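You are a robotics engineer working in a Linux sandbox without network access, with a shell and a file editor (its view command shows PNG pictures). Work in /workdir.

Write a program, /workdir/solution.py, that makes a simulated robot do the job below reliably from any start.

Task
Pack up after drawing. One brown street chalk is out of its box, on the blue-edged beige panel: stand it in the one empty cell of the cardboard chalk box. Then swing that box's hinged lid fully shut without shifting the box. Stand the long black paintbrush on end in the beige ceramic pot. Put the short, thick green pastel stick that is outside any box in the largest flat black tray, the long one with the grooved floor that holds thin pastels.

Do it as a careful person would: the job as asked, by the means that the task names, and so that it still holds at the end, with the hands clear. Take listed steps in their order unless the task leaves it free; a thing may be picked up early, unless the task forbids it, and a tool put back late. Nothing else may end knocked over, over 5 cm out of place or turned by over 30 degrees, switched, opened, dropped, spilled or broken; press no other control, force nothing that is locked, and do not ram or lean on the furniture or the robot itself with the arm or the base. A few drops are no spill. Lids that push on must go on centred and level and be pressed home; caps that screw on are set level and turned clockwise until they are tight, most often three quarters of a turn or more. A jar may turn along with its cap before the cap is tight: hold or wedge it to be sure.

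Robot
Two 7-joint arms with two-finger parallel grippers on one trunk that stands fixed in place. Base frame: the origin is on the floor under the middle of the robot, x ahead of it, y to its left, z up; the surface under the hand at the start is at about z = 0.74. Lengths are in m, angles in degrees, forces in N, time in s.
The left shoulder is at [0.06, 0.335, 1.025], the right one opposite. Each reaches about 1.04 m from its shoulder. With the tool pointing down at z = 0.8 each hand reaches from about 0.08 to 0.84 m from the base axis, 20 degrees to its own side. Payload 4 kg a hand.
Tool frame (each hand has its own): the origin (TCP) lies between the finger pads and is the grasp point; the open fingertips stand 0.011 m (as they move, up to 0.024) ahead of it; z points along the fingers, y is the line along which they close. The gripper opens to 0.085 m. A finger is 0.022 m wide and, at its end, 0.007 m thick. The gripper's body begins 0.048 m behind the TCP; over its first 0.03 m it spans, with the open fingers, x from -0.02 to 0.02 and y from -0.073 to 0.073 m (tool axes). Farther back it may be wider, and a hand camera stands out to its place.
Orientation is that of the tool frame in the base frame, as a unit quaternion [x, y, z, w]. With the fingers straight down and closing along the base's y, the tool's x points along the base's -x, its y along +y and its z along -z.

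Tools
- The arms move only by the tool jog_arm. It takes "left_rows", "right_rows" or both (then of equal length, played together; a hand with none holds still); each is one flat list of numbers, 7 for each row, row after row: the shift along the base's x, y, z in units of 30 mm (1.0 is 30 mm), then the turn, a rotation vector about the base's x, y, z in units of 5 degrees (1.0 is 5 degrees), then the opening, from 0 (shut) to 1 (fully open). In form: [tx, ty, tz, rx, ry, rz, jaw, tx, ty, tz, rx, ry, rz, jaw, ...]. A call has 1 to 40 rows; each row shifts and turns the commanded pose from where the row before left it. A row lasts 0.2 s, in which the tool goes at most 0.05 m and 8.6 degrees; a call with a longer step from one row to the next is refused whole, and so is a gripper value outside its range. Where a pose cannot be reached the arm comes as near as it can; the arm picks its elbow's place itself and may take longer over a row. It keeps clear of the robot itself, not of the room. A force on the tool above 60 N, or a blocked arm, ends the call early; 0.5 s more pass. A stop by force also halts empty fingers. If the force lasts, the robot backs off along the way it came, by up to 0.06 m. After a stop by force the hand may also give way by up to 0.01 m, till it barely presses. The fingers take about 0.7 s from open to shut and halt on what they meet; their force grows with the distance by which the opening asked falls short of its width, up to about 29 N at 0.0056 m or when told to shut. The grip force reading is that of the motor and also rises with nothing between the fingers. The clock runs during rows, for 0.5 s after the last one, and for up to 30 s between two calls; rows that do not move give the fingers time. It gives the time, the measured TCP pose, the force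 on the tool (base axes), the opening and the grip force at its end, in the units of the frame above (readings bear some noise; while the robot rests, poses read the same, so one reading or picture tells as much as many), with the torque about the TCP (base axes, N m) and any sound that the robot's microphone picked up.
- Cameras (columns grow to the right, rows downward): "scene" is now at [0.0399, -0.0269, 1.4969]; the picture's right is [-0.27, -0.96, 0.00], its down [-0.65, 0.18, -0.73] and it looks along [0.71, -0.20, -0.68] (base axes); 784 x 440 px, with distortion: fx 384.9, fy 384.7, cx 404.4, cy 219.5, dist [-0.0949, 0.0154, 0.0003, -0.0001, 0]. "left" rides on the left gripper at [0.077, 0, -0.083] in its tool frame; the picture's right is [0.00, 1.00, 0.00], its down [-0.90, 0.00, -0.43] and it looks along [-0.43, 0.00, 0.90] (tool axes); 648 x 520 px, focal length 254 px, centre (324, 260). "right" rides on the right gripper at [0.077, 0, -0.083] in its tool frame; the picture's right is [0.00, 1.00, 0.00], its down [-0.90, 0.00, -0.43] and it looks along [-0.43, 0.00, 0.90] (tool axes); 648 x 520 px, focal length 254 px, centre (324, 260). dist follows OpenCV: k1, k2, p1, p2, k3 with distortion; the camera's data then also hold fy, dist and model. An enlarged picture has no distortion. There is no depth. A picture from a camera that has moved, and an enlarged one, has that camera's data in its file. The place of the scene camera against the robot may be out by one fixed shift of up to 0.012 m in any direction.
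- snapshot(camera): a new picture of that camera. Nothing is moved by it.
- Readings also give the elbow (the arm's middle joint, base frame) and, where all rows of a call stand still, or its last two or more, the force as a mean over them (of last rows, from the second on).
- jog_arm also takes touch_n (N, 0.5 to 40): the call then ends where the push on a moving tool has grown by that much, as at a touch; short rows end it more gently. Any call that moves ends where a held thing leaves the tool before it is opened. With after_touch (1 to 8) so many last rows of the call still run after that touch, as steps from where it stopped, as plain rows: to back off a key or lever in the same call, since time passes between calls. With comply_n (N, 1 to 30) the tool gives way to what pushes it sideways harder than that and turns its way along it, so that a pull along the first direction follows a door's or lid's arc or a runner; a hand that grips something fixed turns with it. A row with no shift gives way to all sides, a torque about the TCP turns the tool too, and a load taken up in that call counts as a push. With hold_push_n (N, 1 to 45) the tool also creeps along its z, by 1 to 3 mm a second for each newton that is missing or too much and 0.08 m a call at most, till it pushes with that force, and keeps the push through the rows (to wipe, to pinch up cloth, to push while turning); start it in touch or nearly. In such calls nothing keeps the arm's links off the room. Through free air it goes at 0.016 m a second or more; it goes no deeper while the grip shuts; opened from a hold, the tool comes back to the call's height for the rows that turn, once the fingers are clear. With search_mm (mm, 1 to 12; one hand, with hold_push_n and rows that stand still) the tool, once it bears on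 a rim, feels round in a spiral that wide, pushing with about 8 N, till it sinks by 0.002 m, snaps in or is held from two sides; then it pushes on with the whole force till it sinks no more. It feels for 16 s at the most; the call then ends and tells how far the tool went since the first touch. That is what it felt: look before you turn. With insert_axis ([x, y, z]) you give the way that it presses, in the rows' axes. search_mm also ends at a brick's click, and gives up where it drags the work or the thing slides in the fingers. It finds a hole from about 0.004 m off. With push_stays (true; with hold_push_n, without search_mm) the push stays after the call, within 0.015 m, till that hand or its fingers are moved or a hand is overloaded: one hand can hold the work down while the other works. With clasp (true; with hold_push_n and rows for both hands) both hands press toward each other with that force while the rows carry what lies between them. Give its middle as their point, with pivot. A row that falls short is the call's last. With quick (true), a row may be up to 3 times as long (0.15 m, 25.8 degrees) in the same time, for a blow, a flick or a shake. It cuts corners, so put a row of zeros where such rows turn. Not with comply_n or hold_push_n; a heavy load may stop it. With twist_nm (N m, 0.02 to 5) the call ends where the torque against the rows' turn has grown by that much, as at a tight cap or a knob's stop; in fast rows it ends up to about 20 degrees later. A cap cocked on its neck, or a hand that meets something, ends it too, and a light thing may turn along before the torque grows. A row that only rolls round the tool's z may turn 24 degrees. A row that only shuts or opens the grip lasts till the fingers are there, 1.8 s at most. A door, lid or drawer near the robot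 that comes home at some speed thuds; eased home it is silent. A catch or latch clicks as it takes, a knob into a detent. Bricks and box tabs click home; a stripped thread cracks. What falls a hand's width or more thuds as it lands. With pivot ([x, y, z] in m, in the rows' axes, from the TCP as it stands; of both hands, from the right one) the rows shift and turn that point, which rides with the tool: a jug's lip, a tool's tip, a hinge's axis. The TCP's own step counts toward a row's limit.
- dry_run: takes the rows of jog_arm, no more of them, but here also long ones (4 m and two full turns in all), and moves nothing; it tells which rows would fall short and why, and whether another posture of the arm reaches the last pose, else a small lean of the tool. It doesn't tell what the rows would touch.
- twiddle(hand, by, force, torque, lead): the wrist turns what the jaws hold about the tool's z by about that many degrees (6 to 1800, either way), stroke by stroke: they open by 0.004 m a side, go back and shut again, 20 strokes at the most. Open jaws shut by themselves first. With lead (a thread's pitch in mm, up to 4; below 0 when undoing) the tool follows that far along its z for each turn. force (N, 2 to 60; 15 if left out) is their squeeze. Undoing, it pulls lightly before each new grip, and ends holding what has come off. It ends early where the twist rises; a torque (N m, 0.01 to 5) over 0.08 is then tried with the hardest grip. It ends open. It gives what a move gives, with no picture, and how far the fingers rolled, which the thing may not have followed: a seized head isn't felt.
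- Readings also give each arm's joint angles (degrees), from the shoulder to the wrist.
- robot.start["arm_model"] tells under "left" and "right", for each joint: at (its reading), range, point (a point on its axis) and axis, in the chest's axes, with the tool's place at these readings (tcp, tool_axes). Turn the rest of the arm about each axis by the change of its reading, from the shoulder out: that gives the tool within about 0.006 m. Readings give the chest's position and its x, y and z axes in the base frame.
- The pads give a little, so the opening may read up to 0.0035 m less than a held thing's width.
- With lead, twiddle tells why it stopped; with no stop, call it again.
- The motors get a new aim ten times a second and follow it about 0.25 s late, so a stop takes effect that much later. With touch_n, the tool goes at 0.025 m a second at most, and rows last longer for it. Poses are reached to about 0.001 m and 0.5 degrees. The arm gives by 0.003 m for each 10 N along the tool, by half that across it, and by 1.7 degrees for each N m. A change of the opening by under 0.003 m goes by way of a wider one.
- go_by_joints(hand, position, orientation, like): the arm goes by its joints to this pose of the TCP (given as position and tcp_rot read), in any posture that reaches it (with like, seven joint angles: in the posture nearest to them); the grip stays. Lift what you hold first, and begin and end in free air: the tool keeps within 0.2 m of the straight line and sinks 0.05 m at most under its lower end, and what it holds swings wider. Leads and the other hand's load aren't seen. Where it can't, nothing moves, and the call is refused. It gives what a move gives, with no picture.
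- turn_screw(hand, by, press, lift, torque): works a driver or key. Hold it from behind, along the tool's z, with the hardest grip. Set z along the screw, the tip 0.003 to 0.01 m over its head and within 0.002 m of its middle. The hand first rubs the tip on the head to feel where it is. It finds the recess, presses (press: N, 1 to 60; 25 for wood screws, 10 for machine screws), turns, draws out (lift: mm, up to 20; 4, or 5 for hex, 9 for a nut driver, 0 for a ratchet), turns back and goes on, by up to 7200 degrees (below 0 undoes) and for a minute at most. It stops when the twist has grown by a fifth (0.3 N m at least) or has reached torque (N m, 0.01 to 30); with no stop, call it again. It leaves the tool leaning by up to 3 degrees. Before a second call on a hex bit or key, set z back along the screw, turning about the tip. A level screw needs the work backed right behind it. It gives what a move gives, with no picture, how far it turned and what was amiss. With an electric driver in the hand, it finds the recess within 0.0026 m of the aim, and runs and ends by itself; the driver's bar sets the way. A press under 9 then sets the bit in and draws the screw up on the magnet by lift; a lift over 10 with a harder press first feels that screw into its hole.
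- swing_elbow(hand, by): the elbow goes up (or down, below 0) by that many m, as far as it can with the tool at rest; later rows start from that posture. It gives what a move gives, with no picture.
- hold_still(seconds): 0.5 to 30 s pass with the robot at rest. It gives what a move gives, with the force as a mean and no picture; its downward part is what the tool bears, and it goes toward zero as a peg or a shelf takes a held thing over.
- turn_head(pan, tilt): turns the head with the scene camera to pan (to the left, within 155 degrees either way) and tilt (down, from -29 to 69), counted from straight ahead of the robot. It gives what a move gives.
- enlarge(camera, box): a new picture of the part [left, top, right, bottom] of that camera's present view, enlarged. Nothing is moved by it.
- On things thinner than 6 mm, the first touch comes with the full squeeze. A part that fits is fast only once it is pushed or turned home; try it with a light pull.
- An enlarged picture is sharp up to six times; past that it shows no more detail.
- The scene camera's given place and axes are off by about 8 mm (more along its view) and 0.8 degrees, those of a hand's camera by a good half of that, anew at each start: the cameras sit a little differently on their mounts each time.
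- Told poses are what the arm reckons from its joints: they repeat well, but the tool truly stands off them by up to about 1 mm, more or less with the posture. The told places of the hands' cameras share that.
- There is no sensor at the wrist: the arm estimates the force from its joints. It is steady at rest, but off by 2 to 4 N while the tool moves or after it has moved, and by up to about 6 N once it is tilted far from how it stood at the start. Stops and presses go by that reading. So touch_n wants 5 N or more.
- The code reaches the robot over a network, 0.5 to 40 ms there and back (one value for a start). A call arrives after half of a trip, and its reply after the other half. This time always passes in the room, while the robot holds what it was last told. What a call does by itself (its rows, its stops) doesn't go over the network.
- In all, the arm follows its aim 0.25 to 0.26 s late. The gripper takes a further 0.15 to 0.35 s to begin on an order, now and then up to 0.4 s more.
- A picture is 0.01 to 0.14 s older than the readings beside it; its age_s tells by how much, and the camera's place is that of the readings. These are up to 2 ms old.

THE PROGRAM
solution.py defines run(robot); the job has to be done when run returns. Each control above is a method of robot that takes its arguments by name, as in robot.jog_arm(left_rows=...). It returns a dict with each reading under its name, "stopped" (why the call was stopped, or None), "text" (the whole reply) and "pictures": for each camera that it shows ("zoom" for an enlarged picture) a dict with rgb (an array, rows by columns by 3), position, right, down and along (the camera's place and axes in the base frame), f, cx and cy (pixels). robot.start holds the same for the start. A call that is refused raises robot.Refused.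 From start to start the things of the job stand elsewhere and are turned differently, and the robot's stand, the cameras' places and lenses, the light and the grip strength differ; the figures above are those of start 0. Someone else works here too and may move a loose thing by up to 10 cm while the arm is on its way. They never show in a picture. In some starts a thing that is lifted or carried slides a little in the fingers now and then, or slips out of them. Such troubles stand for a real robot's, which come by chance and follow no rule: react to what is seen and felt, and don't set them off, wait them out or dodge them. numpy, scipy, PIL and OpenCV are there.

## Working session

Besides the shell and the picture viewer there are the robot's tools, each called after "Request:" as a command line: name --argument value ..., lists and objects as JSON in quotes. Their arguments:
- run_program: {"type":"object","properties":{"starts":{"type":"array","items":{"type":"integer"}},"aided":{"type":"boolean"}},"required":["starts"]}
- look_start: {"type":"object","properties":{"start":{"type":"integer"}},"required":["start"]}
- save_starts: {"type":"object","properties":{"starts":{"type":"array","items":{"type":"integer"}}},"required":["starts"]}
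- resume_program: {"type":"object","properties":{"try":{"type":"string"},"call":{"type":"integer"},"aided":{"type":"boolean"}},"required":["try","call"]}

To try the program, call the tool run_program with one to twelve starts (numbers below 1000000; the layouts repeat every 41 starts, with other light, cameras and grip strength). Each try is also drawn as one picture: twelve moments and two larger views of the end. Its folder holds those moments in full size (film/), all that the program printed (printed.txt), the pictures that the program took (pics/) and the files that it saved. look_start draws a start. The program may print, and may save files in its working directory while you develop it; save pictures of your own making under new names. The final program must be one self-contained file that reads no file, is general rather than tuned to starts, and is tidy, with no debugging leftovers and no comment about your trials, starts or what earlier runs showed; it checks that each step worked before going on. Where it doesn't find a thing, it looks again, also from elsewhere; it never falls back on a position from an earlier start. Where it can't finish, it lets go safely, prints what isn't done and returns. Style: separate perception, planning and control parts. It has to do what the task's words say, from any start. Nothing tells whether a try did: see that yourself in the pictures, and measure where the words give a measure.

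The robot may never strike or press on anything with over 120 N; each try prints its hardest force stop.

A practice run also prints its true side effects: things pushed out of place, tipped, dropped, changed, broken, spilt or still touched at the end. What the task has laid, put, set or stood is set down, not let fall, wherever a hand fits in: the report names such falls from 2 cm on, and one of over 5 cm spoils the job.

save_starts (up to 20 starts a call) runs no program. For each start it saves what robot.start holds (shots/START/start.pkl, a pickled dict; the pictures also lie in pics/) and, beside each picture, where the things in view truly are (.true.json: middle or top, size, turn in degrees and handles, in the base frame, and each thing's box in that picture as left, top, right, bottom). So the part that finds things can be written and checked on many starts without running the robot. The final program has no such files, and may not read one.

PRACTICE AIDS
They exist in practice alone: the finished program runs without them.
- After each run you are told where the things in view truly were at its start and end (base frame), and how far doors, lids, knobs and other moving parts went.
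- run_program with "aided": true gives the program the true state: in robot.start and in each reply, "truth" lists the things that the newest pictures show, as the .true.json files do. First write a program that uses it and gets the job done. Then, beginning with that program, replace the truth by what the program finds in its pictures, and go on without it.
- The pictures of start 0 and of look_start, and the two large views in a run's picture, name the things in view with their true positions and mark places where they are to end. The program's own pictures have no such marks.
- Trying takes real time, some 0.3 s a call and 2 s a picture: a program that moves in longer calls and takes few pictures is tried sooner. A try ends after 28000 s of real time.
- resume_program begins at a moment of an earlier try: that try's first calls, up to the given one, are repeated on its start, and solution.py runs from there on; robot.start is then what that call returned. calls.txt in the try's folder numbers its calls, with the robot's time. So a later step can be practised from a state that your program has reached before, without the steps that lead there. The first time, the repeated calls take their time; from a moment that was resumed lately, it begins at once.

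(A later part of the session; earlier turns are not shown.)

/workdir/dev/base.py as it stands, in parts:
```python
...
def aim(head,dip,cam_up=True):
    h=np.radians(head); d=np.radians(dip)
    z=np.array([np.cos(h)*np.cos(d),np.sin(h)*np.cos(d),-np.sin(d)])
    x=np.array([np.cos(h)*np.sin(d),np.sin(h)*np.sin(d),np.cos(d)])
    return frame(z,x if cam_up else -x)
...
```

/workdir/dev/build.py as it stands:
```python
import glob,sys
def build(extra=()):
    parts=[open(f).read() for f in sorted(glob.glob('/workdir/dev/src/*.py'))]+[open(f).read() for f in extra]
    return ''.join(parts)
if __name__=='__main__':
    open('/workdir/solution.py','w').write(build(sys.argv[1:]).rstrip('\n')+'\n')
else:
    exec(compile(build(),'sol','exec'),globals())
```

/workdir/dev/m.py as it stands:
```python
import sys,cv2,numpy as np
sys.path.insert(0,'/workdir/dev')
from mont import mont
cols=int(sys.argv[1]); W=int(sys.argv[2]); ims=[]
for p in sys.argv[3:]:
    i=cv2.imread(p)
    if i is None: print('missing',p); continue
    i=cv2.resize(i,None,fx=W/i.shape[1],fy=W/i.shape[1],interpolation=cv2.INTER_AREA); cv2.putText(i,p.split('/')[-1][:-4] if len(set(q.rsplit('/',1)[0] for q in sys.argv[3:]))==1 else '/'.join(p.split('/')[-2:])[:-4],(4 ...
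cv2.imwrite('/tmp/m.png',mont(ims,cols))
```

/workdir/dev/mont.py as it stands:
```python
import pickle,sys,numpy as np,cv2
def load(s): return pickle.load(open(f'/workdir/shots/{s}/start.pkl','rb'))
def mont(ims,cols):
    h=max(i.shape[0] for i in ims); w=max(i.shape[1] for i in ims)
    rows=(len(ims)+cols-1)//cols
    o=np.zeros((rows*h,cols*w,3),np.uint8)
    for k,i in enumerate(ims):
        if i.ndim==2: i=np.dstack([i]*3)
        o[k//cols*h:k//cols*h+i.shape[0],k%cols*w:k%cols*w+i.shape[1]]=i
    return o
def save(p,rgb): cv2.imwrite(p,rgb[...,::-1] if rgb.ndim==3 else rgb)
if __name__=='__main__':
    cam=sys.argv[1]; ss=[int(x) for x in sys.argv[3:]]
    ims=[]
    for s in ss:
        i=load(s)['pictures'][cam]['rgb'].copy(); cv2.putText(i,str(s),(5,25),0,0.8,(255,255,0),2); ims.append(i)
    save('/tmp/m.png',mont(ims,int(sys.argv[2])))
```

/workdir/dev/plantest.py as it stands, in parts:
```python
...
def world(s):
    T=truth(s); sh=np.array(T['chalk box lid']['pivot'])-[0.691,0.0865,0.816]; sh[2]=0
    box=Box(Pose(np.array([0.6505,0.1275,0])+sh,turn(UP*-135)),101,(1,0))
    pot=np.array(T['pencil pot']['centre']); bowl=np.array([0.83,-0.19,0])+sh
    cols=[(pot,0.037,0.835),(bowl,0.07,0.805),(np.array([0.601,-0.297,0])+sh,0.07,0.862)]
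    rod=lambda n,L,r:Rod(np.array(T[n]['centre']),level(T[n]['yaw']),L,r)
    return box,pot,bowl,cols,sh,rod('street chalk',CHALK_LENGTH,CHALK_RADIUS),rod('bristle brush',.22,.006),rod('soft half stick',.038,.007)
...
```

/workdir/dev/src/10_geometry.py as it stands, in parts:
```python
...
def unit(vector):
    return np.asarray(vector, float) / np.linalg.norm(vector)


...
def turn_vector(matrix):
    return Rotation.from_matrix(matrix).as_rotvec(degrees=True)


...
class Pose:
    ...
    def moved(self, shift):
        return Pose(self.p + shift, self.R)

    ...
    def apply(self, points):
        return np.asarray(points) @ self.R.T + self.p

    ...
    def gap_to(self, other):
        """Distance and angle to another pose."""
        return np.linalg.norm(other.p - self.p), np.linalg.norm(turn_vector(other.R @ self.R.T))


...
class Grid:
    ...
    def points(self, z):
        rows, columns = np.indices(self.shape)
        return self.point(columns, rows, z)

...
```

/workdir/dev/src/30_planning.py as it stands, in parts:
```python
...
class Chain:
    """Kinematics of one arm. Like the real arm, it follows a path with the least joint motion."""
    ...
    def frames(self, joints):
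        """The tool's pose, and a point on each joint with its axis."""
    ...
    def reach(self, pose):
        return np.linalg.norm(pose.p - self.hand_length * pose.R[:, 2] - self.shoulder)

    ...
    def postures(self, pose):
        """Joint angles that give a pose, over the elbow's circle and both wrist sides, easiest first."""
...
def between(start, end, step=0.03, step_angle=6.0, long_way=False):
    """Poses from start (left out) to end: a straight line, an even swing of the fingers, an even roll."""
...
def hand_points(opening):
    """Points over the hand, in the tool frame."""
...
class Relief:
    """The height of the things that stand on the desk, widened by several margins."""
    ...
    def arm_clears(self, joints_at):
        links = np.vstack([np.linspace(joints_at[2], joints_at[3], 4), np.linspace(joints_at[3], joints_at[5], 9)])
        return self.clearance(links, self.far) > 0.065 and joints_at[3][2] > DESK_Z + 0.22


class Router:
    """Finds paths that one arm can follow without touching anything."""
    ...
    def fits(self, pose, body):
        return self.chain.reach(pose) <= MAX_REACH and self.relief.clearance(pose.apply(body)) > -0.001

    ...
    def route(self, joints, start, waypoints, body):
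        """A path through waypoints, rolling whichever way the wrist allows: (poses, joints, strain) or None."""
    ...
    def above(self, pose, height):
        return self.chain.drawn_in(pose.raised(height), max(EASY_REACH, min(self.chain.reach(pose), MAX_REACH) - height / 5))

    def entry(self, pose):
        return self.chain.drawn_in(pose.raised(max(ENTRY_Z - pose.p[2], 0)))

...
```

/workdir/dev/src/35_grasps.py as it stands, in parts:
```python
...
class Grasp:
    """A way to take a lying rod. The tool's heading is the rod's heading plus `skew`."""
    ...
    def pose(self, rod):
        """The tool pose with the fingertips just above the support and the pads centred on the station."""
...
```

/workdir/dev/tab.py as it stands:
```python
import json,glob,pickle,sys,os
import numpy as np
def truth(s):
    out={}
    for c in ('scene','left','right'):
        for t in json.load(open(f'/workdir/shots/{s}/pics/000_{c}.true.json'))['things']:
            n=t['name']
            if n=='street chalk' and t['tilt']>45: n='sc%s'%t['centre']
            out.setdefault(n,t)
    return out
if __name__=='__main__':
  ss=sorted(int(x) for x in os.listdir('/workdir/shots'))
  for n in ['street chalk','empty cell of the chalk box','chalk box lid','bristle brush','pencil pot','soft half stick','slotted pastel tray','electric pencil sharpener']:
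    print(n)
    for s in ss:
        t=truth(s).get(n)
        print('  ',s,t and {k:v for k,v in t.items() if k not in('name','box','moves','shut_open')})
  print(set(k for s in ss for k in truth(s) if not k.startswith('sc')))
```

```bash
cd /workdir; cat > /tmp/t1.py <<'E'
import sys; sys.path.insert(0,'/workdir/dev')
from plantest import *
for s in (7,3,20):
    d=load(s); chest=Pose(np.array(d['chest position']),np.array(d['chest axes']).T)
    L=Chain(d['arm_model']['left'],chest)
    box,pot,bowl,cols,sh,chalk,brush,stick=world(s); chalk.centre[2]=0.7615
    router=Router(L,Relief(box,cols))
    for e in (7,13,20):
        g=Grasp(90+e,30,True); p=g.pose(chalk); body=hand_points(0.085)
        ps=L.postures(p)
        print(s,e,L.reach(p).round(3),router.fits(p,body),len(ps))
        for j in ps[:8:2]:
            r=router.route(j,p,[router.above(p,0.04),router.above(p,0.12),router.entry(p)],body)
            print('   ',j.round(),r and r[1].round(), L.frames(j)[1][[3,5]].round(3).tolist(), router.relief.arm_clears(L.frames(j)[1]))
E
python3 /tmp/t1.py
```

```text
7 7 0.706 True 50
    [ -4.  84.   0.  33. 104. -37. -83.] [  -1.   61.   10.   38.  115.  -48. -108.] [[0.477, 0.365, 1.067], [0.756, 0.378, 0.923]] True
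    [ -1.  84.  12.  34. -88.  41.  97.] [  2.  61.  21.  38. -76.  51.  74.] [[0.478, 0.343, 1.066], [0.756, 0.378, 0.923]] True
    [ -7.  85. -11.  33. 117. -33. -86.] [  -4.   61.   -0.   38.  125.  -45. -110.] [[0.475, 0.385, 1.064], [0.756, 0.378, 0.923]] True
    [  2.  85.  25.  34.  80. -45. -83.] [   5.   62.   33.   39.   94.  -55. -105.] [[0.479, 0.32, 1.06], [0.756, 0.378, 0.923]] True
7 13 0.689 True 51
    [ -2.  81.  -0.  42.  94. -29. -76.] [   2.   61.   16.   37.  113.  -44. -114.] [[0.475, 0.352, 1.092], [0.74, 0.355, 0.923]] True
    [  2.  81.  12.  42.  83. -34. -76.] [   5.   62.   26.   37.  104.  -47. -112.] [[0.475, 0.324, 1.09], [0.74, 0.355, 0.923]] True
    [ -6.  82. -12.  41. 107. -25. -78.] [  -0.   61.    8.   37.  121.  -41. -116.] [[0.473, 0.377, 1.088], [0.74, 0.355, 0.923]] True
    [ -9.  83. -22.  41. 120. -21. -82.] [  -2.   61.   -1.   36.  130.  -39. -118.] [[0.471, 0.398, 1.081], [0.74, 0.355, 0.923]] True
7 20 0.673 True 49
    [  -0.   78.   -1.   48. -100.   21.  115.] [  7.  58.  20.  44. -69.  36.  64.] [[0.472, 0.337, 1.11], [0.724, 0.326, 0.923]] True
    [  5.  78.  12.  49.  72. -27. -69.] [   9.   59.   28.   44.  103.  -39. -115.] [[0.471, 0.303, 1.109], [0.724, 0.326, 0.923]] True
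    [ -4.  79. -14.  48.  90. -15. -64.] [   5.   58.   14.   44.  117.  -34. -118.] [[0.471, 0.368, 1.105], [0.724, 0.326, 0.923]] True
    [  9.  80.  26.  49.  64. -33. -74.] [  12.   60.   38.   45.   95.  -42. -114.] [[0.47, 0.269, 1.099], [0.724, 0.326, 0.923]] True
3 7 0.739 False 0
3 13 0.723 True 50
    [   0.   89.   -3.   22.  118.  -29. -102.] [   2.   61.    6.   37.  125.  -38. -118.] [[0.481, 0.333, 1.033], [0.775, 0.32, 0.923]] True
    [  0.  89.  -3.  22. -62.  29.  79.] [  2.  61.   6.  37. -56.  38.  62.] [[0.481, 0.334, 1.034], [0.775, 0.32, 0.923]] True
    [  -1.   89.  -14.   21.  131.  -27. -105.] [  -1.   61.   -4.   37.  136.  -36. -122.] [[0.481, 0.346, 1.03], [0.775, 0.32, 0.923]] True
    [  4.  89.  21.  23. -88.  34.  81.] [  9.  62.  28.  38. -78.  45.  66.] [[0.48, 0.304, 1.031], [0.775, 0.32, 0.923]] True
3 20 0.709 True 51
    [  3.  85.  -2.  32. 107. -19. -95.] [   8.   60.   16.   39.  120.  -34. -125.] [[0.479, 0.315, 1.063], [0.759, 0.291, 0.923]] True
    [  5.  85.  10.  32. -86.  23.  87.] [ 10.  61.  25.  39. -69.  36.  58.] [[0.478, 0.296, 1.063], [0.759, 0.291, 0.923]] True
    [   0.   85.  -12.   31.  121.  -16. -100.] [   5.   60.    8.   39.  129.  -31. -128.] [[0.479, 0.332, 1.06], [0.759, 0.291, 0.923]] True
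    [  8.  85.  22.  33. -97.  27.  87.] [ 13.  62.  35.  40. -79.  40.  59.] [[0.476, 0.274, 1.059], [0.759, 0.291, 0.923]] True
20 7 0.746 False 0
20 13 0.728 True 50
    [ -5.  90.  -2.  20. 117. -35. -99.] [  -4.   61.    4.   38.  123.  -42. -113.] [[0.478, 0.374, 1.027], [0.775, 0.391, 0.923]] True
    [ -3.  90.  10.  20. -76.  37.  82.] [ -1.  61.  16.  38. -69.  45.  70.] [[0.48, 0.361, 1.026], [0.775, 0.391, 0.923]] True
    [  -7.   90.  -13.   19.  130.  -33. -102.] [  -7.   61.   -7.   38.  134.  -39. -117.] [[0.477, 0.386, 1.023], [0.775, 0.391, 0.923]] True
    [ -2.  90.  23.  20. -89.  39.  82.] [  3.  62.  28.  39. -80.  49.  71.] [[0.48, 0.348, 1.024], [0.775, 0.391, 0.923]] True
20 20 0.711 True 52
    [ -2.  85.   4.  32. -80.  26.  90.] [  3.  60.  18.  39. -66.  39.  62.] [[0.478, 0.348, 1.064], [0.759, 0.362, 0.923]] True
    [ -4.  85.  -7.  32. 113. -22. -93.] [  -0.   60.    9.   39.  123.  -36. -120.] [[0.477, 0.368, 1.062], [0.759, 0.362, 0.923]] True
    [  1.  85.  16.  32. -92.  30.  90.] [  5.  61.  28.  39. -76.  42.  64.] [[0.479, 0.327, 1.062], [0.759, 0.362, 0.923]] True
    [ -7.  86. -17.  31. 126. -20. -97.] [  -3.   60.   -0.   39.  133.  -33. -124.] [[0.476, 0.384, 1.058], [0.759, 0.362, 0.923]] True
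```

```bash
cd /workdir; df -h . | tail -1; ls -la runs/009_start0/pics | head -12; cat runs/009_start0/pics/$(ls runs/009_start0/pics | grep json | head -1); echo; head -30 runs/009_start0/calls.txt | cut -c1-200; cat runs/009_start0/solution.py | sed -n '/^def run/,$p'; cat runs/009_start0/printed.txt | cut -c1-220
```

```text
/dev/vda        252G  1.7G   80G   3% /
total 16156
drwxr-xr-x 2 agent agent   4096 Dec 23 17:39 .
drwxr-xr-x 4 agent agent   4096 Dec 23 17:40 ..
-rw-r--r-- 1 agent agent    189 Jan  1  1970 000_left.json
-rw-r--r-- 1 agent agent 556255 Jan  1  1970 000_left.png
-rw-r--r-- 1 agent agent    193 Jan  1  1970 000_right.json
-rw-r--r-- 1 agent agent 482603 Jan  1  1970 000_right.png
-rw-r--r-- 1 agent agent    277 Jan  1  1970 000_scene.json
-rw-r--r-- 1 agent agent 581889 Jan  1  1970 000_scene.png
-rw-r--r-- 1 agent agent    277 Jan  1  1970 006_scene.json
-rw-r--r-- 1 agent agent 583245 Jan  1  1970 006_scene.png
-rw-r--r-- 1 agent agent    277 Jan  1  1970 008_scene.json
{"position": [0.3399, 0.1929, 1.2467], "right": [-0.0, 1.0, -0.001], "down": [0.9028, 0.0004, 0.43], "along": [0.43, -0.0008, -0.9028], "f": 254.1, "cx": 324.0, "cy": 260.0, "age_s": 0.033}
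1 1.9 s jog_arm
2 5.2 s jog_arm
3 7.3 s jog_arm
4 9.2 s jog_arm
5 9.2 s snapshot
6 10.4 s jog_arm
7 10.4 s snapshot
8 11.6 s jog_arm
9 11.6 s snapshot
10 12.8 s jog_arm
11 12.8 s snapshot
12 14.4 s jog_arm
13 14.4 s snapshot
14 16.0 s jog_arm
15 16.0 s snapshot
16 17.6 s jog_arm
17 17.6 s snapshot
18 18.8 s jog_arm
19 18.8 s snapshot
20 21.4 s jog_arm
21 21.4 s snapshot
22 22.6 s jog_arm
23 26.1 s hold_still
24 26.1 s snapshot
25 28.7 s jog_arm
26 28.7 s snapshot
27 28.8 s enlarge
28 32.9 s jog_arm
29 32.9 s snapshot
30 33.0 s enlarge
def run(robot):
    c=Ctl(robot)
    U=np.array([.7071,.7071,0]); V=np.array([.7071,-.7071,0]); Z=np.array([0,0,1.])
    c.move('right',[0.3,-0.42,1.1])
    H=np.array([0.691,0.0865,0.816]); R=aim(-10,65,False)
    def tip(a,r,o): 
        a=np.radians(a); return H+r*(np.cos(a)*-V+np.sin(a)*Z)+o*(np.sin(a)*V+np.cos(a)*Z)-0.024*R[:,2]
    c.move('left',tip(101,0.17,0.04),R,jaw=0.)
    c.move('left',tip(101,0.1,0.04),R,step=0.02)
    for a in (95,85,75,65,50,35,20,10):
        c.move('left',tip(a,0.1,0.012),R,step=0.006)
        show(c.snap(f'l{a}','scene'),'chalk box lid')
    c.move('left',tip(0,0.1,0.0),R,step=0.003,touch_n=5)
    show(c.snap(f'l0','scene'),'chalk box lid')
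    c.move('left',tip(0,0.1,0.12),R)
    robot.hold_still(seconds=3)
    show(c.snap(f'l00','left'),'chalk box lid')
    c.move('left',[0.4,0.42,1.1],aim(0,90,False))
    c.szoom('l000',H-0.05*V,50)
    # brush
    B=np.array([0.677,-0.121,0.746]); a=np.array([np.cos(np.radians(-127)),np.sin(np.radians(-127)),0])
    R=frame([0,0,-1],a); G=B+0.025*a; G[2]=0.7655
    c.move('right',G+[0,0,0.16],R,jaw=0.5)
    c.snap('b0','right'); c.szoom('b00',B,65)
    c.move('right',G+[0,0,0.04],R,step=0.02); c.snap('b1','right')
    c.move('right',G,R,step=0.01); c.grip('right',0,4)
    c.move('right',G+[0,0,0.2],R,step=0.02)
    show(c.snap('b2','right'),'bristle brush')
    P=np.array([0.945,-0.206,0.747]); R2=aim(0,20); up=R2[:,0]
    foot=P+[-0.012,0,0.002]
    T=foot+0.135*up-0.0195*R2[:,2]
    c.move('right',T+[-0.12,0,0.13],R2)
    show(c.snap('b3','right'),'bristle brush'); c.snap('b3s','scene')
    c.move('right',T+0.11*up-[0.015,0,0],R2,step=0.02)
    show(c.snap('b4','right'),'bristle brush')
    c.move('right',T,R2,step=0.012)
    show(c.snap('b5','right'),'bristle brush','pencil pot')
    c.grip('right',0.5,5)
    show(c.snap('b6','right'),'bristle brush','pencil pot')
    c.move('right',T-0.1*R2[:,2],R2,step=0.02)
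    robot.hold_still(seconds=5)
    show(c.snap('b7','right'),'bristle brush','pencil pot')
    # stick
    S=np.array([0.479,-0.095,0.747]); R=aim(9,65,False)
    c.move('right',[0.6,-0.15,1.05],aim(0,60))
    G=S+[-0.006,0,0.02]
    c.move('right',G+[0,0,0.15],R); c.snap('s0','right')
    c.move('right',G,R,step=0.015); c.grip('right',0,4)
    c.move('right',G+[0,0,0.2],R,step=0.02);  show(c.snap('s1','right'),'soft half stick')
    R2=aim(-45,65,False); T=np.array([0.818,-0.425,0.775])
    c.move('right',T+[-0.02,0,0.16],R2); c.snap('s2','right')
    c.move('right',T+[0,0,0.02],R2,step=0.02); c.snap('s3','right')
    c.move('right',T+[0,0,-0.015],R2,step=0.002,touch_n=5); show(c.snap('s4','right'),'soft half stick')
    c.grip('right',0.3,3)
    c.move('right',T+[-0.02,0,0.12],R2,step=0.02); show(c.snap('s5','right'),'soft half stick')
r [ 0.3  -0.42  1.1 ] err [ 0.2 -0.5 -0.5] 0.2 q [ -94   37 -121  102   31   97  152] F [1.8, 0.4, -0.7] w 0.0851  
l [0.732 0.038 0.997] err [-0.1  0.6  0.8] 0.3 q [ 15  47 -27  54  32  61 149] F [2.8, 0.3, 1.1] w 0.0  
l [0.722 0.047 0.928] err [ 0.5  0.2 -0.6] 0.1 q [ 14  48 -26  65  35  50 144] F [1.5, -0.8, 0.8] w 0.0  
l [0.696 0.074 0.936] err [-0.3 -0.4 -0.5] 0.4 q [ 11  43 -26  73  35  47 143] F [0.9, -0.2, 0.2] w 0.0  
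    chalk box lid [{'centre': [0.69, 0.088, 0.876], 'now': 88.1, 'pivot': [0.691, 0.086, 0.816]}]
l [0.683 0.086 0.938] err [-0.1  0.2  0.1] 0.7 q [ 10  41 -26  77  34  46 143] F [1.2, -0.7, 1.8] w 0.0  
    chalk box lid [{'centre': [0.684, 0.094, 0.875], 'now': 80.3, 'pivot': [0.691, 0.086, 0.816]}]
l [0.671 0.098 0.937] err [ 0.5  0.7 -0.2] 0.1 q [  8  39 -26  81  35  43 142] F [1.4, 0.5, 1.0] w 0.0  
    chalk box lid [{'centre': [0.679, 0.099, 0.873], 'now': 72.2, 'pivot': [0.691, 0.086, 0.816]}]
l [0.659 0.11  0.933] err [ 0.3 -0.1  0.6] 0.1 q [  7  37 -26  85  35  40 142] F [0.2, -1.4, 1.2] w 0.0  
    chalk box lid [{'centre': [0.672, 0.105, 0.869], 'now': 63.4, 'pivot': [0.691, 0.086, 0.816]}]
l [0.642 0.127 0.922] err [ 0.2  0.1 -0.4] 0.1 q [  5  36 -26  91  36  36 141] F [0.1, 0.2, 1.1] w 0.0  
    chalk box lid [{'centre': [0.663, 0.114, 0.861], 'now': 48.6, 'pivot': [0.691, 0.086, 0.816]}]
l [0.628 0.141 0.905] err [-1.  -0.9 -0.1] 0.1 q [  5  35 -25  96  38  32 139] F [1.8, -0.5, 0.6] w 0.0  
    chalk box lid [{'centre': [0.656, 0.121, 0.85], 'now': 34.3, 'pivot': [0.691, 0.086, 0.816]}]
l [0.617 0.152 0.883] err [ 0.1  0.7 -0.2] 0.1 q [  5  35 -22 100  40  27 137] F [1.3, -0.3, 2.1] w 0.0  
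    chalk box lid [{'centre': [0.652, 0.126, 0.837], 'now': 20.6, 'pivot': [0.691, 0.086, 0.816]}]
l [0.613 0.156 0.867] err [ 0.2 -0.1 -0.2] 0.2 q [  6  36 -20 102  42  24 135] F [1.0, 0.0, 1.8] w 0.0  
    chalk box lid [{'centre': [0.65, 0.128, 0.828], 'now': 11.1, 'pivot': [0.691, 0.086, 0.816]}]
l [0.61  0.159 0.838] err [0.2 0.3 6.7] 0.5 q [  8  37 -16 104  45  20 131] F [0.5, -0.7, 2.1] w 0.0 stopped in row 10 (left hand): the force on the tool changed ['heard: thud']
    chalk box lid [{'centre': [0.649, 0.129, 0.816], 'now': -0.0, 'pivot': [0.691, 0.086, 0.816]}]
l [0.61  0.159 0.958] err [-0.1 -0.5 -0.1] 0.3 q [ -2  29 -31  96  33  38 144] F [2.3, -1.6, 0.3] w 0.0  
    chalk box lid [{'centre': [0.649, 0.129, 0.816], 'now': -0.0, 'pivot': [0.691, 0.086, 0.816]}]
l [0.4  0.42 1.1 ] err [ 0.4 -0.6 -0.6] 0.7 q [-73  18 -77  90  17  86 176] F [1.1, 1.1, 0.5] w 0.0  
r [ 0.662 -0.141  0.926] err [-27.3 -19.9  12.5] 3.8 q [  -6   78 -111   58   91  114  175] F [0.9, 1.0, -0.3] w 0.0419  ['right hand out of reach, approached as far as the arm can: row 13 (row']
r [ 0.662 -0.141  0.806] err [-23.7 -15.3 104.1] 3.3 q [  -5   85 -119   61  101  118  175] F [-0.1, -0.2, -0.4] w 0.0419  ['right hand out of reach, approached as far as the arm can: row 2 (row ']
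r [ 0.662 -0.141  0.766] err [-17.5 -14.2 105. ] 3.3 q [  -8   81 -102   62   88  105  175] F [0.6, 1.2, -1.9] w 0.0419  ['right hand out of reach, approached as far as the arm can: row 5 (row ']
grip right 0 0.0 23.1 [0.9, 0.7, -1.8] None
r [ 0.662 -0.141  0.966] err [-16.6 -14.2 -92.9] 3.3 q [  -8   82 -105   61   90  106  175] F [0.4, 0.0, -2.1] w 0.0  ['right hand out of reach, approached as far as the arm can: row 1 (row ']
    bristle brush [{'centre': [0.677, -0.121, 0.746], 'yaw': -127.0, 'tilt': 0, 'foot_top_z': [0.74, 0.752]}]
r [ 0.841 -0.206  1.013] err [-0.5  1.9 -0.7] 0.3 q [ -17   97 -115   91  161   82  -60] F [0.0, 1.3, -3.0] w 0.0  
    bristle brush [{'centre': [0.677, -0.121, 0.746], 'yaw': -127.0, 'tilt': 0, 'foot_top_z': [0.74, 0.752]}]
r [ 0.983 -0.206  0.986] err [-0.4 -0.2  0.6] 0.4 q [  -9   94 -112   56  157   56  -54] F [0.6, 0.9, -2.2] w 0.0  
    bristle brush [{'centre': [0.677, -0.121, 0.746], 'yaw': -127.0, 'tilt': 0, 'foot_top_z': [0.74, 0.752]}]
r [ 0.961 -0.206  0.883] err [-0.9 -0.2 -0.8] 0.4 q [ -14  100 -100   64  165   53  -68] F [1.5, 0.7, -1.7] w 0.0  
    bristle brush [{'centre': [0.677, -0.121, 0.746], 'yaw': -127.0, 'tilt': 0, 'foot_top_z': [0.74, 0.752]}]
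    pencil pot [{'centre': [0.945, -0.206, 0.788], 'yaw': 56.0, 'tilt': 0, 'foot_top_z': [0.74, 0.835]}]
grip right 0.5 0.0429 0.0 [1.7, 0.8, -1.8] None
    bristle brush [{'centre': [0.677, -0.121, 0.746], 'yaw': -127.0, 'tilt': 0, 'foot_top_z': [0.74, 0.752]}]
    pencil pot [{'centre': [0.945, -0.206, 0.788], 'yaw': 56.0, 'tilt': 0, 'foot_top_z': [0.74, 0.835]}]
r [ 0.867 -0.206  0.917] err [-0.6 -0.4 -0.7] 0.4 q [ -21   99 -100   87  164   70  -71] F [1.2, 0.7, -3.1] w 0.0429  
    bristle brush [{'centre': [0.677, -0.121, 0.746], 'yaw': -127.0, 'tilt': 0, 'foot_top_z': [0.74, 0.752]}]
    pencil pot [{'centre': [0.945, -0.206, 0.788], 'yaw': 56.0, 'tilt': 0, 'foot_top_z': [0.74, 0.835]}]
r [ 0.6  -0.15  1.05] err [1.3 0.7 0. ] 0.8 q [ -12   71 -119   90  101  113  -75] F [1.3, 1.3, -1.5] w 0.0429  
r [ 0.473 -0.095  0.917] err [-0.2  0.3  1. ] 0.5 q [ -10   69 -103  115   91   96   83] F [0.5, 0.9, 0.2] w 0.0429  
r [ 0.473 -0.095  0.767] err [0.7 0.5 0.1] 0.5 q [ -8  84 -86 122 111  91  74] F [0.7, 1.4, -0.9] w 0.0429  
grip right 0 0.0139 28.4 [0.7, 1.8, -0.8] None
r [ 0.473 -0.095  0.967] err [ 0.2 -0.2  0.9] 0.2 q [ -11   64 -107  110   85   98   87] F [0.7, 0.6, -2.3] w 0.0139  
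    soft half stick [{'centre': [0.479, -0.094, 0.946], 'yaw': -171.0, 'tilt': 1, 'foot_top_z': [0.939, 0.954]}, {'centre': [0.686, -0.233, 0.747], 'yaw': -135.0, 'tilt': 0, 'foot_top_z': [0.74, 0.754]}, {'centre': [0.79
r [ 0.798 -0.425  0.935] err [1.  0.2 0.4] 0.4 q [-19  74 -92  45 104  94 111] F [0.7, 0.8, -0.8] w 0.0139  
r [ 0.818 -0.425  0.795] err [-0.1  1.   0.3] 0.2 q [-20  86 -88  49 109  84 105] F [0.8, 0.0, -1.8] w 0.0139  
r [ 0.818 -0.425  0.76 ] err [ 0.   0.1 20.9] 0.3 q [-20  86 -86  49 109  83 104] F [1.9, 0.4, -1.0] w 0.0139 stopped in row 11 (right hand): the force on the tool change 
    soft half stick [{'centre': [0.822, -0.429, 0.76], 'yaw': 135.0, 'tilt': 1, 'foot_top_z': [0.752, 0.767]}]
grip right 0.3 0.0261 0.9 [2.4, 2.1, -1.3] None
r [ 0.798 -0.425  0.895] err [-0.6 -0.6 -0.1] 0.3 q [-21  77 -89  50 103  91 107] F [1.2, 0.4, -1.5] w 0.0261  
    soft half stick [{'centre': [0.825, -0.426, 0.758], 'yaw': 135.0, 'tilt': 46, 'foot_top_z': [0.748, 0.768]}]
```

```bash
cd /workdir/dev; cat > src/20_views.py <<'E'
# ======================================================================================
# Perception: pictures
# ======================================================================================

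@dataclass
class View:
    """A picture with its camera, whose x is the picture's right, y its down and z the line of sight."""
    rgb: np.ndarray
    camera: Pose
    focal: np.ndarray
    centre: np.ndarray
    radial: tuple = (0.0, 0.0)

    @staticmethod
    def of(picture):
        axes = np.column_stack([picture["right"], picture["down"], picture["along"]])
        return View(np.asarray(picture["rgb"]), Pose(np.array(picture["position"]), Rotation.from_matrix(axes).as_matrix()),
                    np.array([picture["f"], picture.get("fy", picture["f"])]), np.array([picture["cx"], picture["cy"]]),
                    tuple(picture.get("dist", (0.0, 0.0))[:2]))

    def shifted(self, shift):
        return replace(self, camera=self.camera.moved(shift))

    def project(self, points):
        """Pixel (column, row) of each point; far outside the picture for what the lens can't see."""
        local = (np.asarray(points) - self.camera.p) @ self.camera.R
        flat = local[..., :2] / np.maximum(local[..., 2:], 1e-6)
        square = np.minimum((flat ** 2).sum(-1, keepdims=True), 4.0)
        return self.centre - 0.5 + self.focal * flat * (1 + self.radial[0] * square + self.radial[1] * square ** 2)

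    def shows(self, points, border=1.0):
        pixels = self.project(points)
        return ((pixels > border) & (pixels < np.array(self.rgb.shape[1::-1]) - 1 - border)).all(-1)

    def sample(self, points, image=None):
        return sample_pixels(self.rgb if image is None else image, self.project(points))

    def pixel_size(self, point):
        return np.linalg.norm(point - self.camera.p) / self.focal[0]


def sample_pixels(image, pixels):
    """The image's values at an array of rows by columns of (column, row) places."""
    return cv2.remap(image, np.clip(pixels, -1e4, 1e4).astype(np.float32), None, cv2.INTER_LINEAR,
                     borderMode=cv2.BORDER_REPLICATE)


E
cat > src/40_control.py <<'E'
# ======================================================================================
# Control
# ======================================================================================

ROW_SHIFT, ROW_TURN, ROWS_PER_CALL = 0.03, 5.0, 40
GUARD_FORCE = 8.0


class Failed(Exception):
    """A step did not work; the message tells what was seen or felt."""


class Rig:
    """The link to the robot, with its newest readings."""

    def __init__(self, robot):
        self.robot, self.readings = robot, robot.start
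        chest = Pose(np.array(robot.start["chest position"]), np.array(robot.start["chest axes"]).T)
        self.left, self.right = (Arm(self, side, Chain(robot.start["arm_model"][side], chest)) for side in ("left", "right"))
        self.arms = (self.left, self.right)

    def command(self, name, **arguments):
        """Runs one control and tells why it stopped early, if it did."""
        try:
            self.readings = getattr(self.robot, name)(**arguments)
        except self.robot.Refused as refusal:
            raise Failed(f"{name} was refused: {refusal}") from refusal
        return self.readings["stopped"]

    def wait(self, seconds):
        self.command("hold_still", seconds=seconds)

    def snapshot(self, camera):
        return View.of(self.robot.snapshot(camera=camera)["pictures"][camera])

    def enlarge(self, camera, whole, points):
        """An enlarged picture of the part of the whole view that holds the points."""
        size = np.array(whole.rgb.shape[1::-1], float)
        pixels = np.clip(whole.project(points), 0, size)
        low, high = pixels.min(0), pixels.max(0)
        half = size / 2 * np.clip(((high - low) / size).max(), 1 / 6, 1)
        middle = np.clip((low + high) / 2, half, size - half)
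        box = [int(round(edge)) for edge in (*(middle - half), *(middle + half))]
        return View.of(self.robot.enlarge(camera=camera, box=box)["pictures"]["zoom"])


class Arm:
    def __init__(self, rig, side, chain):
        self.rig, self.side, self.chain = rig, side, chain
        self.jaw = min(self.width / FULL_OPENING, 1.0)

    def reading(self, name):
        return np.array(self.rig.readings[f"{self.side}_{name}"], float)

    @property
    def pose(self):
        return Pose(self.reading("position"), Rotation.from_quat(self.reading("tcp_rot")).as_matrix())

    @property
    def joints(self):
        return self.reading("joint angles")

    @property
    def width(self):
        return float(self.reading("width"))

    def jog(self, rows, **options):
        numbers = [float(number) for row in rows for number in (*row, self.jaw)]
        return self.rig.command("jog_arm", **{f"{self.side}_rows": numbers}, **options)

    def follow(self, poses, touch=None):
        """Goes through poses, one a row. With `touch` (N) it may end at a touch, and tells whether it did."""
        options = {"touch_n": touch} if touch else {}
        poses = list(poses)
        while poses:
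            rows, last = [], self.pose
            while poses and len(rows) < ROWS_PER_CALL:
                step = between(last, poses[0], 0.045, 8.0)
                rows.append([*(step[0].p - last.p) / ROW_SHIFT, *turn_vector(step[0].R @ last.R.T) / ROW_TURN])
                last = step[0] if len(step) > 1 else poses.pop(0)
            stopped = self.jog(rows, **options)
            if stopped and touch and "as much as was asked" in stopped:
                return True
            distance, angle = self.pose.gap_to(last)
            if stopped or distance > 0.008 or angle > 4:
                raise Failed(stopped or f"the {self.side} hand fell short by {distance:.3f} m and {angle:.0f} degrees")
        return False

    def line(self, pose, step=0.03, touch=None):
        return self.follow(between(self.pose, pose, step), touch)

    def set_opening(self, opening):
        self.jaw = float(np.clip(opening / FULL_OPENING, 0, 1))
        self.jog([[0] * 6] * 4)

    def take_posture(self, pose, joints):
        stopped = self.rig.command("go_by_joints", hand=self.side, position=pose.p.tolist(),
                                   orientation=Rotation.from_matrix(pose.R).as_quat().tolist(), like=list(map(float, joints)))
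        if stopped or self.pose.gap_to(pose)[0] > 0.01:
            raise Failed(stopped or f"the {self.side} hand did not arrive")


E
cat > /tmp/sol_a.py <<'E'
def show(a): print(a.side,a.pose.p,a.joints.round(),rig.readings['t'],[l[:90] for l in rig.readings['text'].split('\n') if not l.startswith(('left_','right_','chest','head','t:','left joints','right joints'))])
def run(robot):
    global rig
    np.set_printoptions(suppress=True,precision=3,linewidth=200)
    rig=Rig(robot)
    for a,s in ((rig.left,1),(rig.right,-1)):
        P=Pose(np.array([0.30,0.52*s,1.12]),aim(35*s,80,True))
        j=a.chain.postures(P); print([x.round() for x in j[:3]])
        a.take_posture(P,j[0]); show(a)
    rig.command('turn_head',pan=-10,tilt=41)
    v=rig.snapshot('scene'); cv2.imwrite('s.png',v.rgb[...,::-1])
    v=rig.snapshot('left'); cv2.imwrite('l.png',v.rgb[...,::-1])
    v=rig.snapshot('right'); cv2.imwrite('r.png',v.rgb[...,::-1])
    a=rig.left
    P=Pose(np.array([0.62,0.2,1.05]),aim(-45,55,False)); j=a.chain.postures(P); print([x.round() for x in j[:6]])
    for k in j[:3]: a.take_posture(P,k); show(a)
    for d in ([0,0,0],[0,0,0],[0.0005,0,0],[0.0005,0,0],[0.0005,0,0],[0,0.001,0],[0,-0.001,0],[0,0,-0.001],[0,0,-0.001],[0,0,-0.001]):
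        p=a.pose.p; a.jog([[*np.array(d)/0.03,0,0,0]]); print(np.array(d)*1000,(a.pose.p-p)*1000)
    for k in range(5):
        T=P.moved(np.array([0.01*k,-0.005*k,-0.01*k])); a.line(T); print('err',(a.pose.p-T.p)*1000,a.pose.gap_to(T)[1],end=' '); a.line(T); print((a.pose.p-T.p)*1000,a.pose.gap_to(T)[1],end=' '); a.line(T); print((a.pose.p-T.p)*1000,a.pose.gap_to(T)[1])
E
python3 build.py /tmp/sol_a.py
```

```text
(no output)
```

Request:
run_program --starts '[0]' --aided true

```text
start 0: the program ran to its end; ended at 47 s after 34 calls; force stops 0; side effects: none; picture: runs/010_start0/film.png
truly, at the start (base frame, m): street chalk middle [0.969, 0.212, 0.761], turned -135.0 degrees; empty cell of the chalk box top [0.641, 0.178, 0.743], turned -135.0 degrees; chalk box lid middle [0.7, 0.078, 0.875], turned to 101.0 degrees (shut 0.0, open 112.0); bristle brush middle [0.677, -0.121, 0.746], turned -127.0 degrees; pencil pot middle [0.945, -0.206, 0.788], turned 56.0 degrees; soft half stick middle [0.479, -0.095, 0.747], turned -171.0 degrees; slotted pastel tray top [0.938, -0.541, 0.752], turned -135.0 degrees; electric pencil sharpener middle [0.601, -0.297, 0.801], turned -135.0 degrees; shavings tray middle [0.592, -0.288, 0.765], turned -135.0 degrees; street chalk middle [0.579, 0.116, 0.778], turned -149.0 degrees; street chalk middle [0.6, 0.136, 0.778], turned -149.0 degrees; street chalk middle [0.599, 0.096, 0.778], turned -149.0 degrees; street chalk middle [0.621, 0.157, 0.778], turned -149.0 degrees; street chalk middle [0.62, 0.116, 0.778], turned -149.0 degrees; street chalk middle [0.641, 0.137, 0.778], turned -149.0 degrees
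truly, at the end (base frame, m): street chalk middle [0.969, 0.212, 0.761], turned -135.0 degrees; empty cell of the chalk box top [0.641, 0.178, 0.743], turned -135.0 degrees; chalk box lid middle [0.7, 0.078, 0.875], turned to 101.0 degrees (shut 0.0, open 112.0); bristle brush middle [0.677, -0.121, 0.746], turned -127.0 degrees; pencil pot middle [0.945, -0.206, 0.788], turned 56.0 degrees; soft half stick middle [0.479, -0.095, 0.747], turned -171.0 degrees; slotted pastel tray top [0.938, -0.541, 0.752], turned -135.0 degrees; street chalk middle [0.662, 0.199, 0.778], turned -149.0 degrees; street chalk middle [0.682, 0.179, 0.778], turned -149.0 degrees; street chalk middle [0.661, 0.158, 0.778], turned -149.0 degrees; street chalk middle [0.621, 0.157, 0.778], turned -149.0 degrees; street chalk middle [0.702, 0.159, 0.778], turned -149.0 degrees; street chalk middle [0.641, 0.137, 0.778], turned -149.0 degrees; street chalk middle [0.681, 0.138, 0.778], turned -149.0 degrees; street chalk middle [0.66, 0.117, 0.778], turned -149.0 degrees; street chalk middle [0.701, 0.118, 0.779], turned -149.0 degrees
truly, parts that move: chalk box lid turns from 0 (shut) to 112 (open) degrees: 101 at the start, 101 to 101 on the way, 101 at the end
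[array([-32.,  -9.,   6., 102.,   0.,  77.,   3.]), array([-46.,  -8.,  -5., 101.,  -2.,  77.,   6.]), array([-59.,  -8., -16., 101.,  -4.,  77.,   9.])]
left [0.3  0.52 1.12] [-31.  -9.   7. 102.   1.  77.   3.] 8.3 []
[array([-139.,   18., -120.,  100.,   19.,   80.,  -18.]), array([-152.,   14., -125.,  100.,   13.,   78.,  -10.]), array([-128.,   25., -119.,  100.,   26.,   83.,  -28.])]
right [ 0.3   -0.52   1.121] [-136.   20. -120.  100.   21.   81.  -20.] 17.2 []
[array([   4.,   20.,    5.,   92.,  -36.,   48., -115.]), array([  -5.,   20.,   -8.,   92.,  -30.,   45., -120.]), array([  14.,   20.,   18.,   93.,  -42.,   50., -110.]), array([ -14.,   21.,  -20.,   92.,  -22.,   44., -125.]), array([ 14.,  20.,  18.,  93., 138., -50.,  70.]), array([  23.,   21.,   31.,   93.,  -48.,   54., -106.])]
left [0.62 0.2  1.05] [   3.   20.    4.   92.  -36.   48. -115.] 25.1 []
left [0.62 0.2  1.05] [  -5.   20.   -8.   92.  -30.   46. -120.] 26.5 []
left [0.62 0.2  1.05] [  13.   20.   18.   93.  -42.   50. -110.] 28.3 []
[0 0 0] [ 0.4 -0.1  0.2]
[0 0 0] [0.1 0.  0.2]
[0.5 0.  0. ] [ 0.   0.  -0.1]
[0.5 0.  0. ] [ 0.9 -0.1  0. ]
[0.5 0.  0. ] [-0.1  0.   0. ]
[0. 1. 0.] [0.3 1.1 0.1]
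[ 0. -1.  0.] [-0.1 -1.4 -0.1]
[ 0.  0. -1.] [ 0.6  0.1 -1.5]
[ 0.  0. -1.] [-0.2  0.3 -0.5]
[ 0.  0. -1.] [ 0.1 -0.1 -1.1]
err [ 0.4  0.2 -0.1] 0.13990197015136926 [-0.5 -0.6  0.3] 0.3440022852513257 [-0.3 -0.3  0.5] 0.21131560661719906
err [ 0.4  0.9 -0.5] 0.46556019691026135 [ 0.5 -0.5 -0.3] 0.3440022852513257 [-0.5  0.8  0.8] 0.35962864091619234
err [ 0.2  0.1 -1. ] 0.28200456346603275 [-0.2 -1.3  0.2] 0.2954022555670773 [0.3 0.7 0.7] 0.4210476125276198
err [-0.3 -0.2 -0.5] 0.2954022555670773 [-0.5 -0.2 -0.3] 0.21131560661719906 [0.2 0.7 0.1] 0.4210476125276198
err [ 0.1 -0.9  0.6] 0.21131560661719906 [-0.1  0.3  0.5] 0.21131560661719906 [ 0.1  0.2 -0.5] 0.26138138127628735
```

```bash
cd /workdir; python3 dev/m.py 2 784 runs/010_start0/{s,l,r}.png runs/010_start0/film/$(ls runs/010_start0/film | sed -n 6p)
```

```text
(no output)
```

View /tmp/m.png

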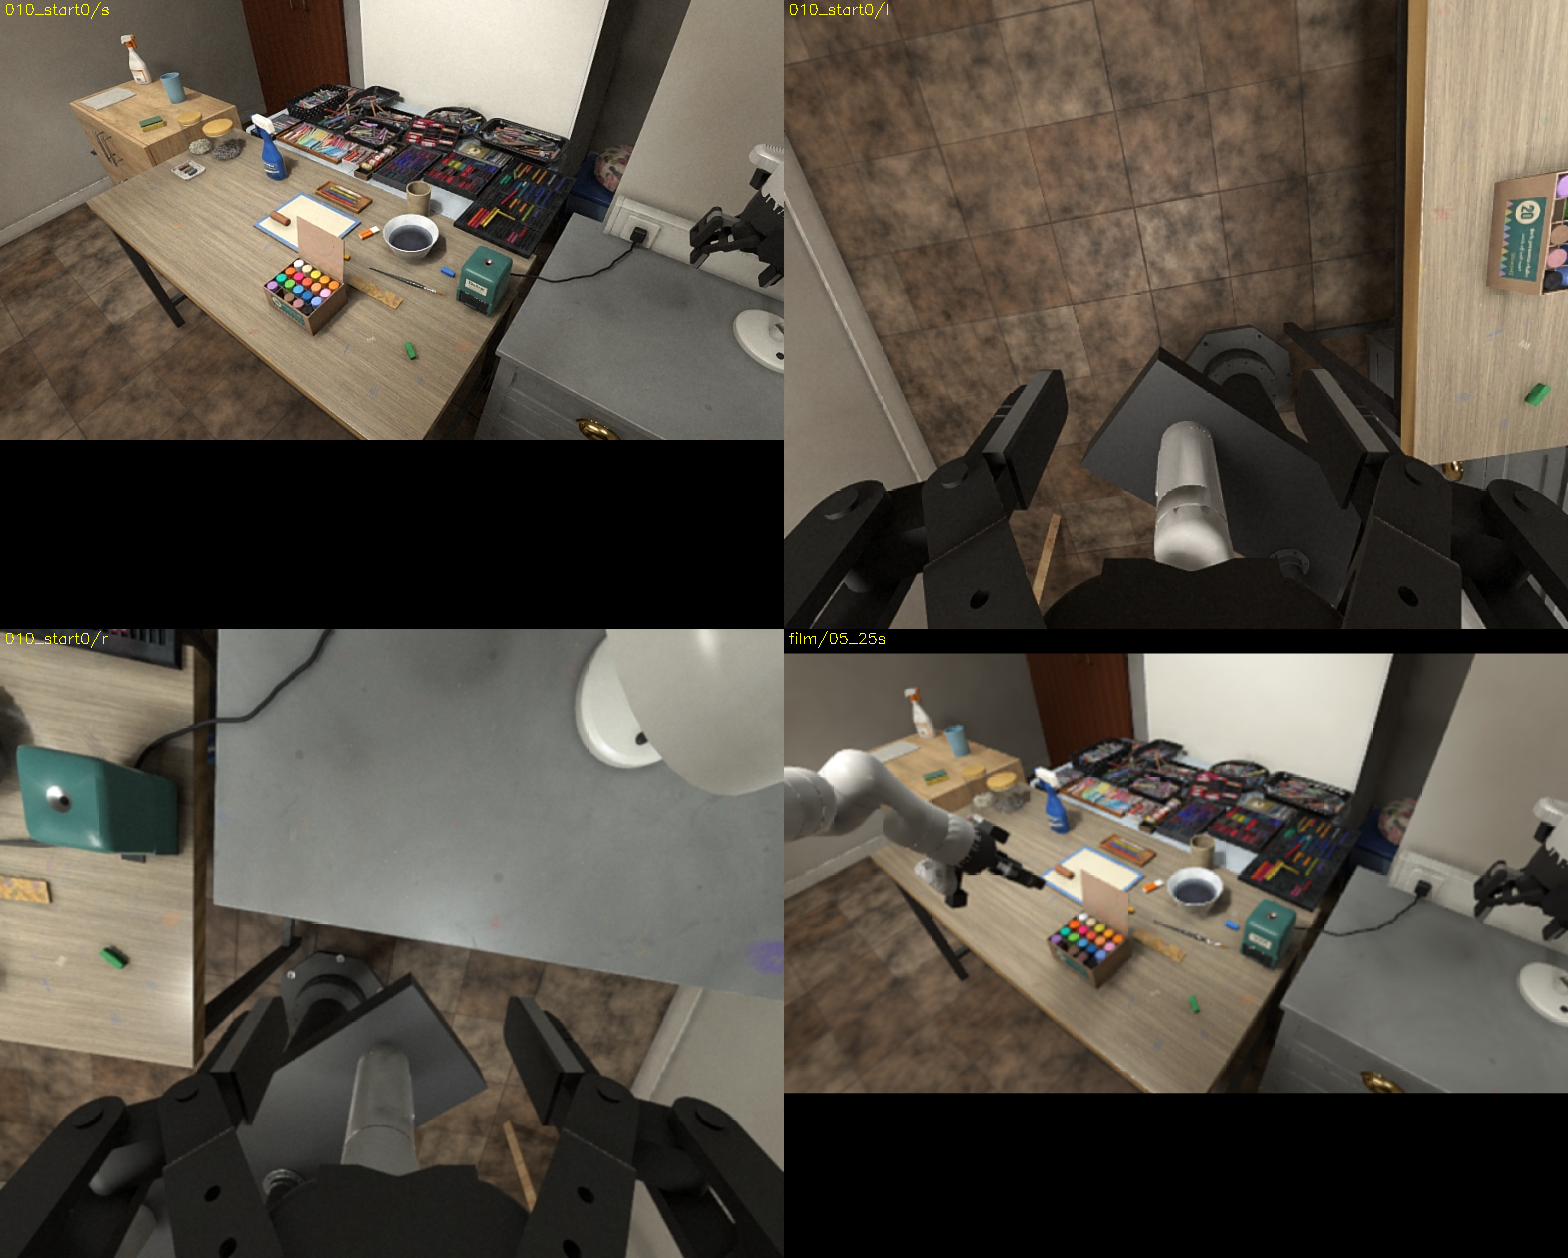

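```bash
cd /workdir; ls runs/010_start0/pics; cat > /tmp/t2.py <<'E'
import sys,json; sys.path.insert(0,'/workdir/dev')
import build; from build import *
np.set_printoptions(suppress=True,precision=3,linewidth=200)
def V(p):
    d=json.load(open(p+'.json')); d['rgb']=cv2.imread(p+'.png')[...,::-1]; return View.of(d)
def ray(v,u,w):
    r=least_squares(lambda x:v.project(v.camera.apply([*x,1]))-[u,w],[0,0]).x
    return v.camera.p,unit(v.camera.R@[*r,1])
def at(v,u,w,z):
    p,d=ray(v,u,w); return p+d*(z-p[2])/d[2]
import glob
s=V(sorted(glob.glob('/workdir/runs/010_start0/pics/*scene.png'))[1][:-4]); r=V(sorted(glob.glob('/workdir/runs/010_start0/pics/*right.png'))[1][:-4]); s0=V('/workdir/start0/pics/000_scene')
for z in (0.7,0.75,0.8): print(z,at(s,770,345,z),at(r,(635*648/784),(690-629)*648/784,z))
for z in (0.9,1.0,1.1,1.2): print(z,at(s0,690,195,z),at(s0,705,235,z),at(r,(1415-784)*0+ 625*648/784,(640-629)*648/784,z),at(r,690*648/784,(765-629)*648/784,z))
E
python3 /tmp/t2.py
```

```text
000_left.json
000_left.png
000_right.json
000_right.png
000_scene.json
000_scene.png
006_scene.json
006_scene.png
007_left.json
007_left.png
008_right.json
008_right.png
0.7 [ 0.328 -0.986  0.7  ] [ 0.34  -0.969  0.7  ]
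0.75 [ 0.31  -0.925  0.75 ] [ 0.341 -0.929  0.75 ]
0.8 [ 0.292 -0.865  0.8  ] [ 0.342 -0.888  0.8  ]
0.9 [ 0.551 -0.943  0.9  ] [ 0.422 -0.859  0.9  ] [ 0.383 -0.815  0.9  ] [ 0.261 -0.827  0.9  ]
1.0 [ 0.465 -0.789  1.   ] [ 0.358 -0.719  1.   ] [ 0.373 -0.732  1.   ] [ 0.29 -0.74  1.  ]
1.1 [ 0.38  -0.636  1.1  ] [ 0.294 -0.58   1.1  ] [ 0.363 -0.649  1.1  ] [ 0.319 -0.654  1.1  ]
1.2 [ 0.294 -0.482  1.2  ] [ 0.23  -0.441  1.2  ] [ 0.353 -0.566  1.2  ] [ 0.348 -0.567  1.2  ]
```

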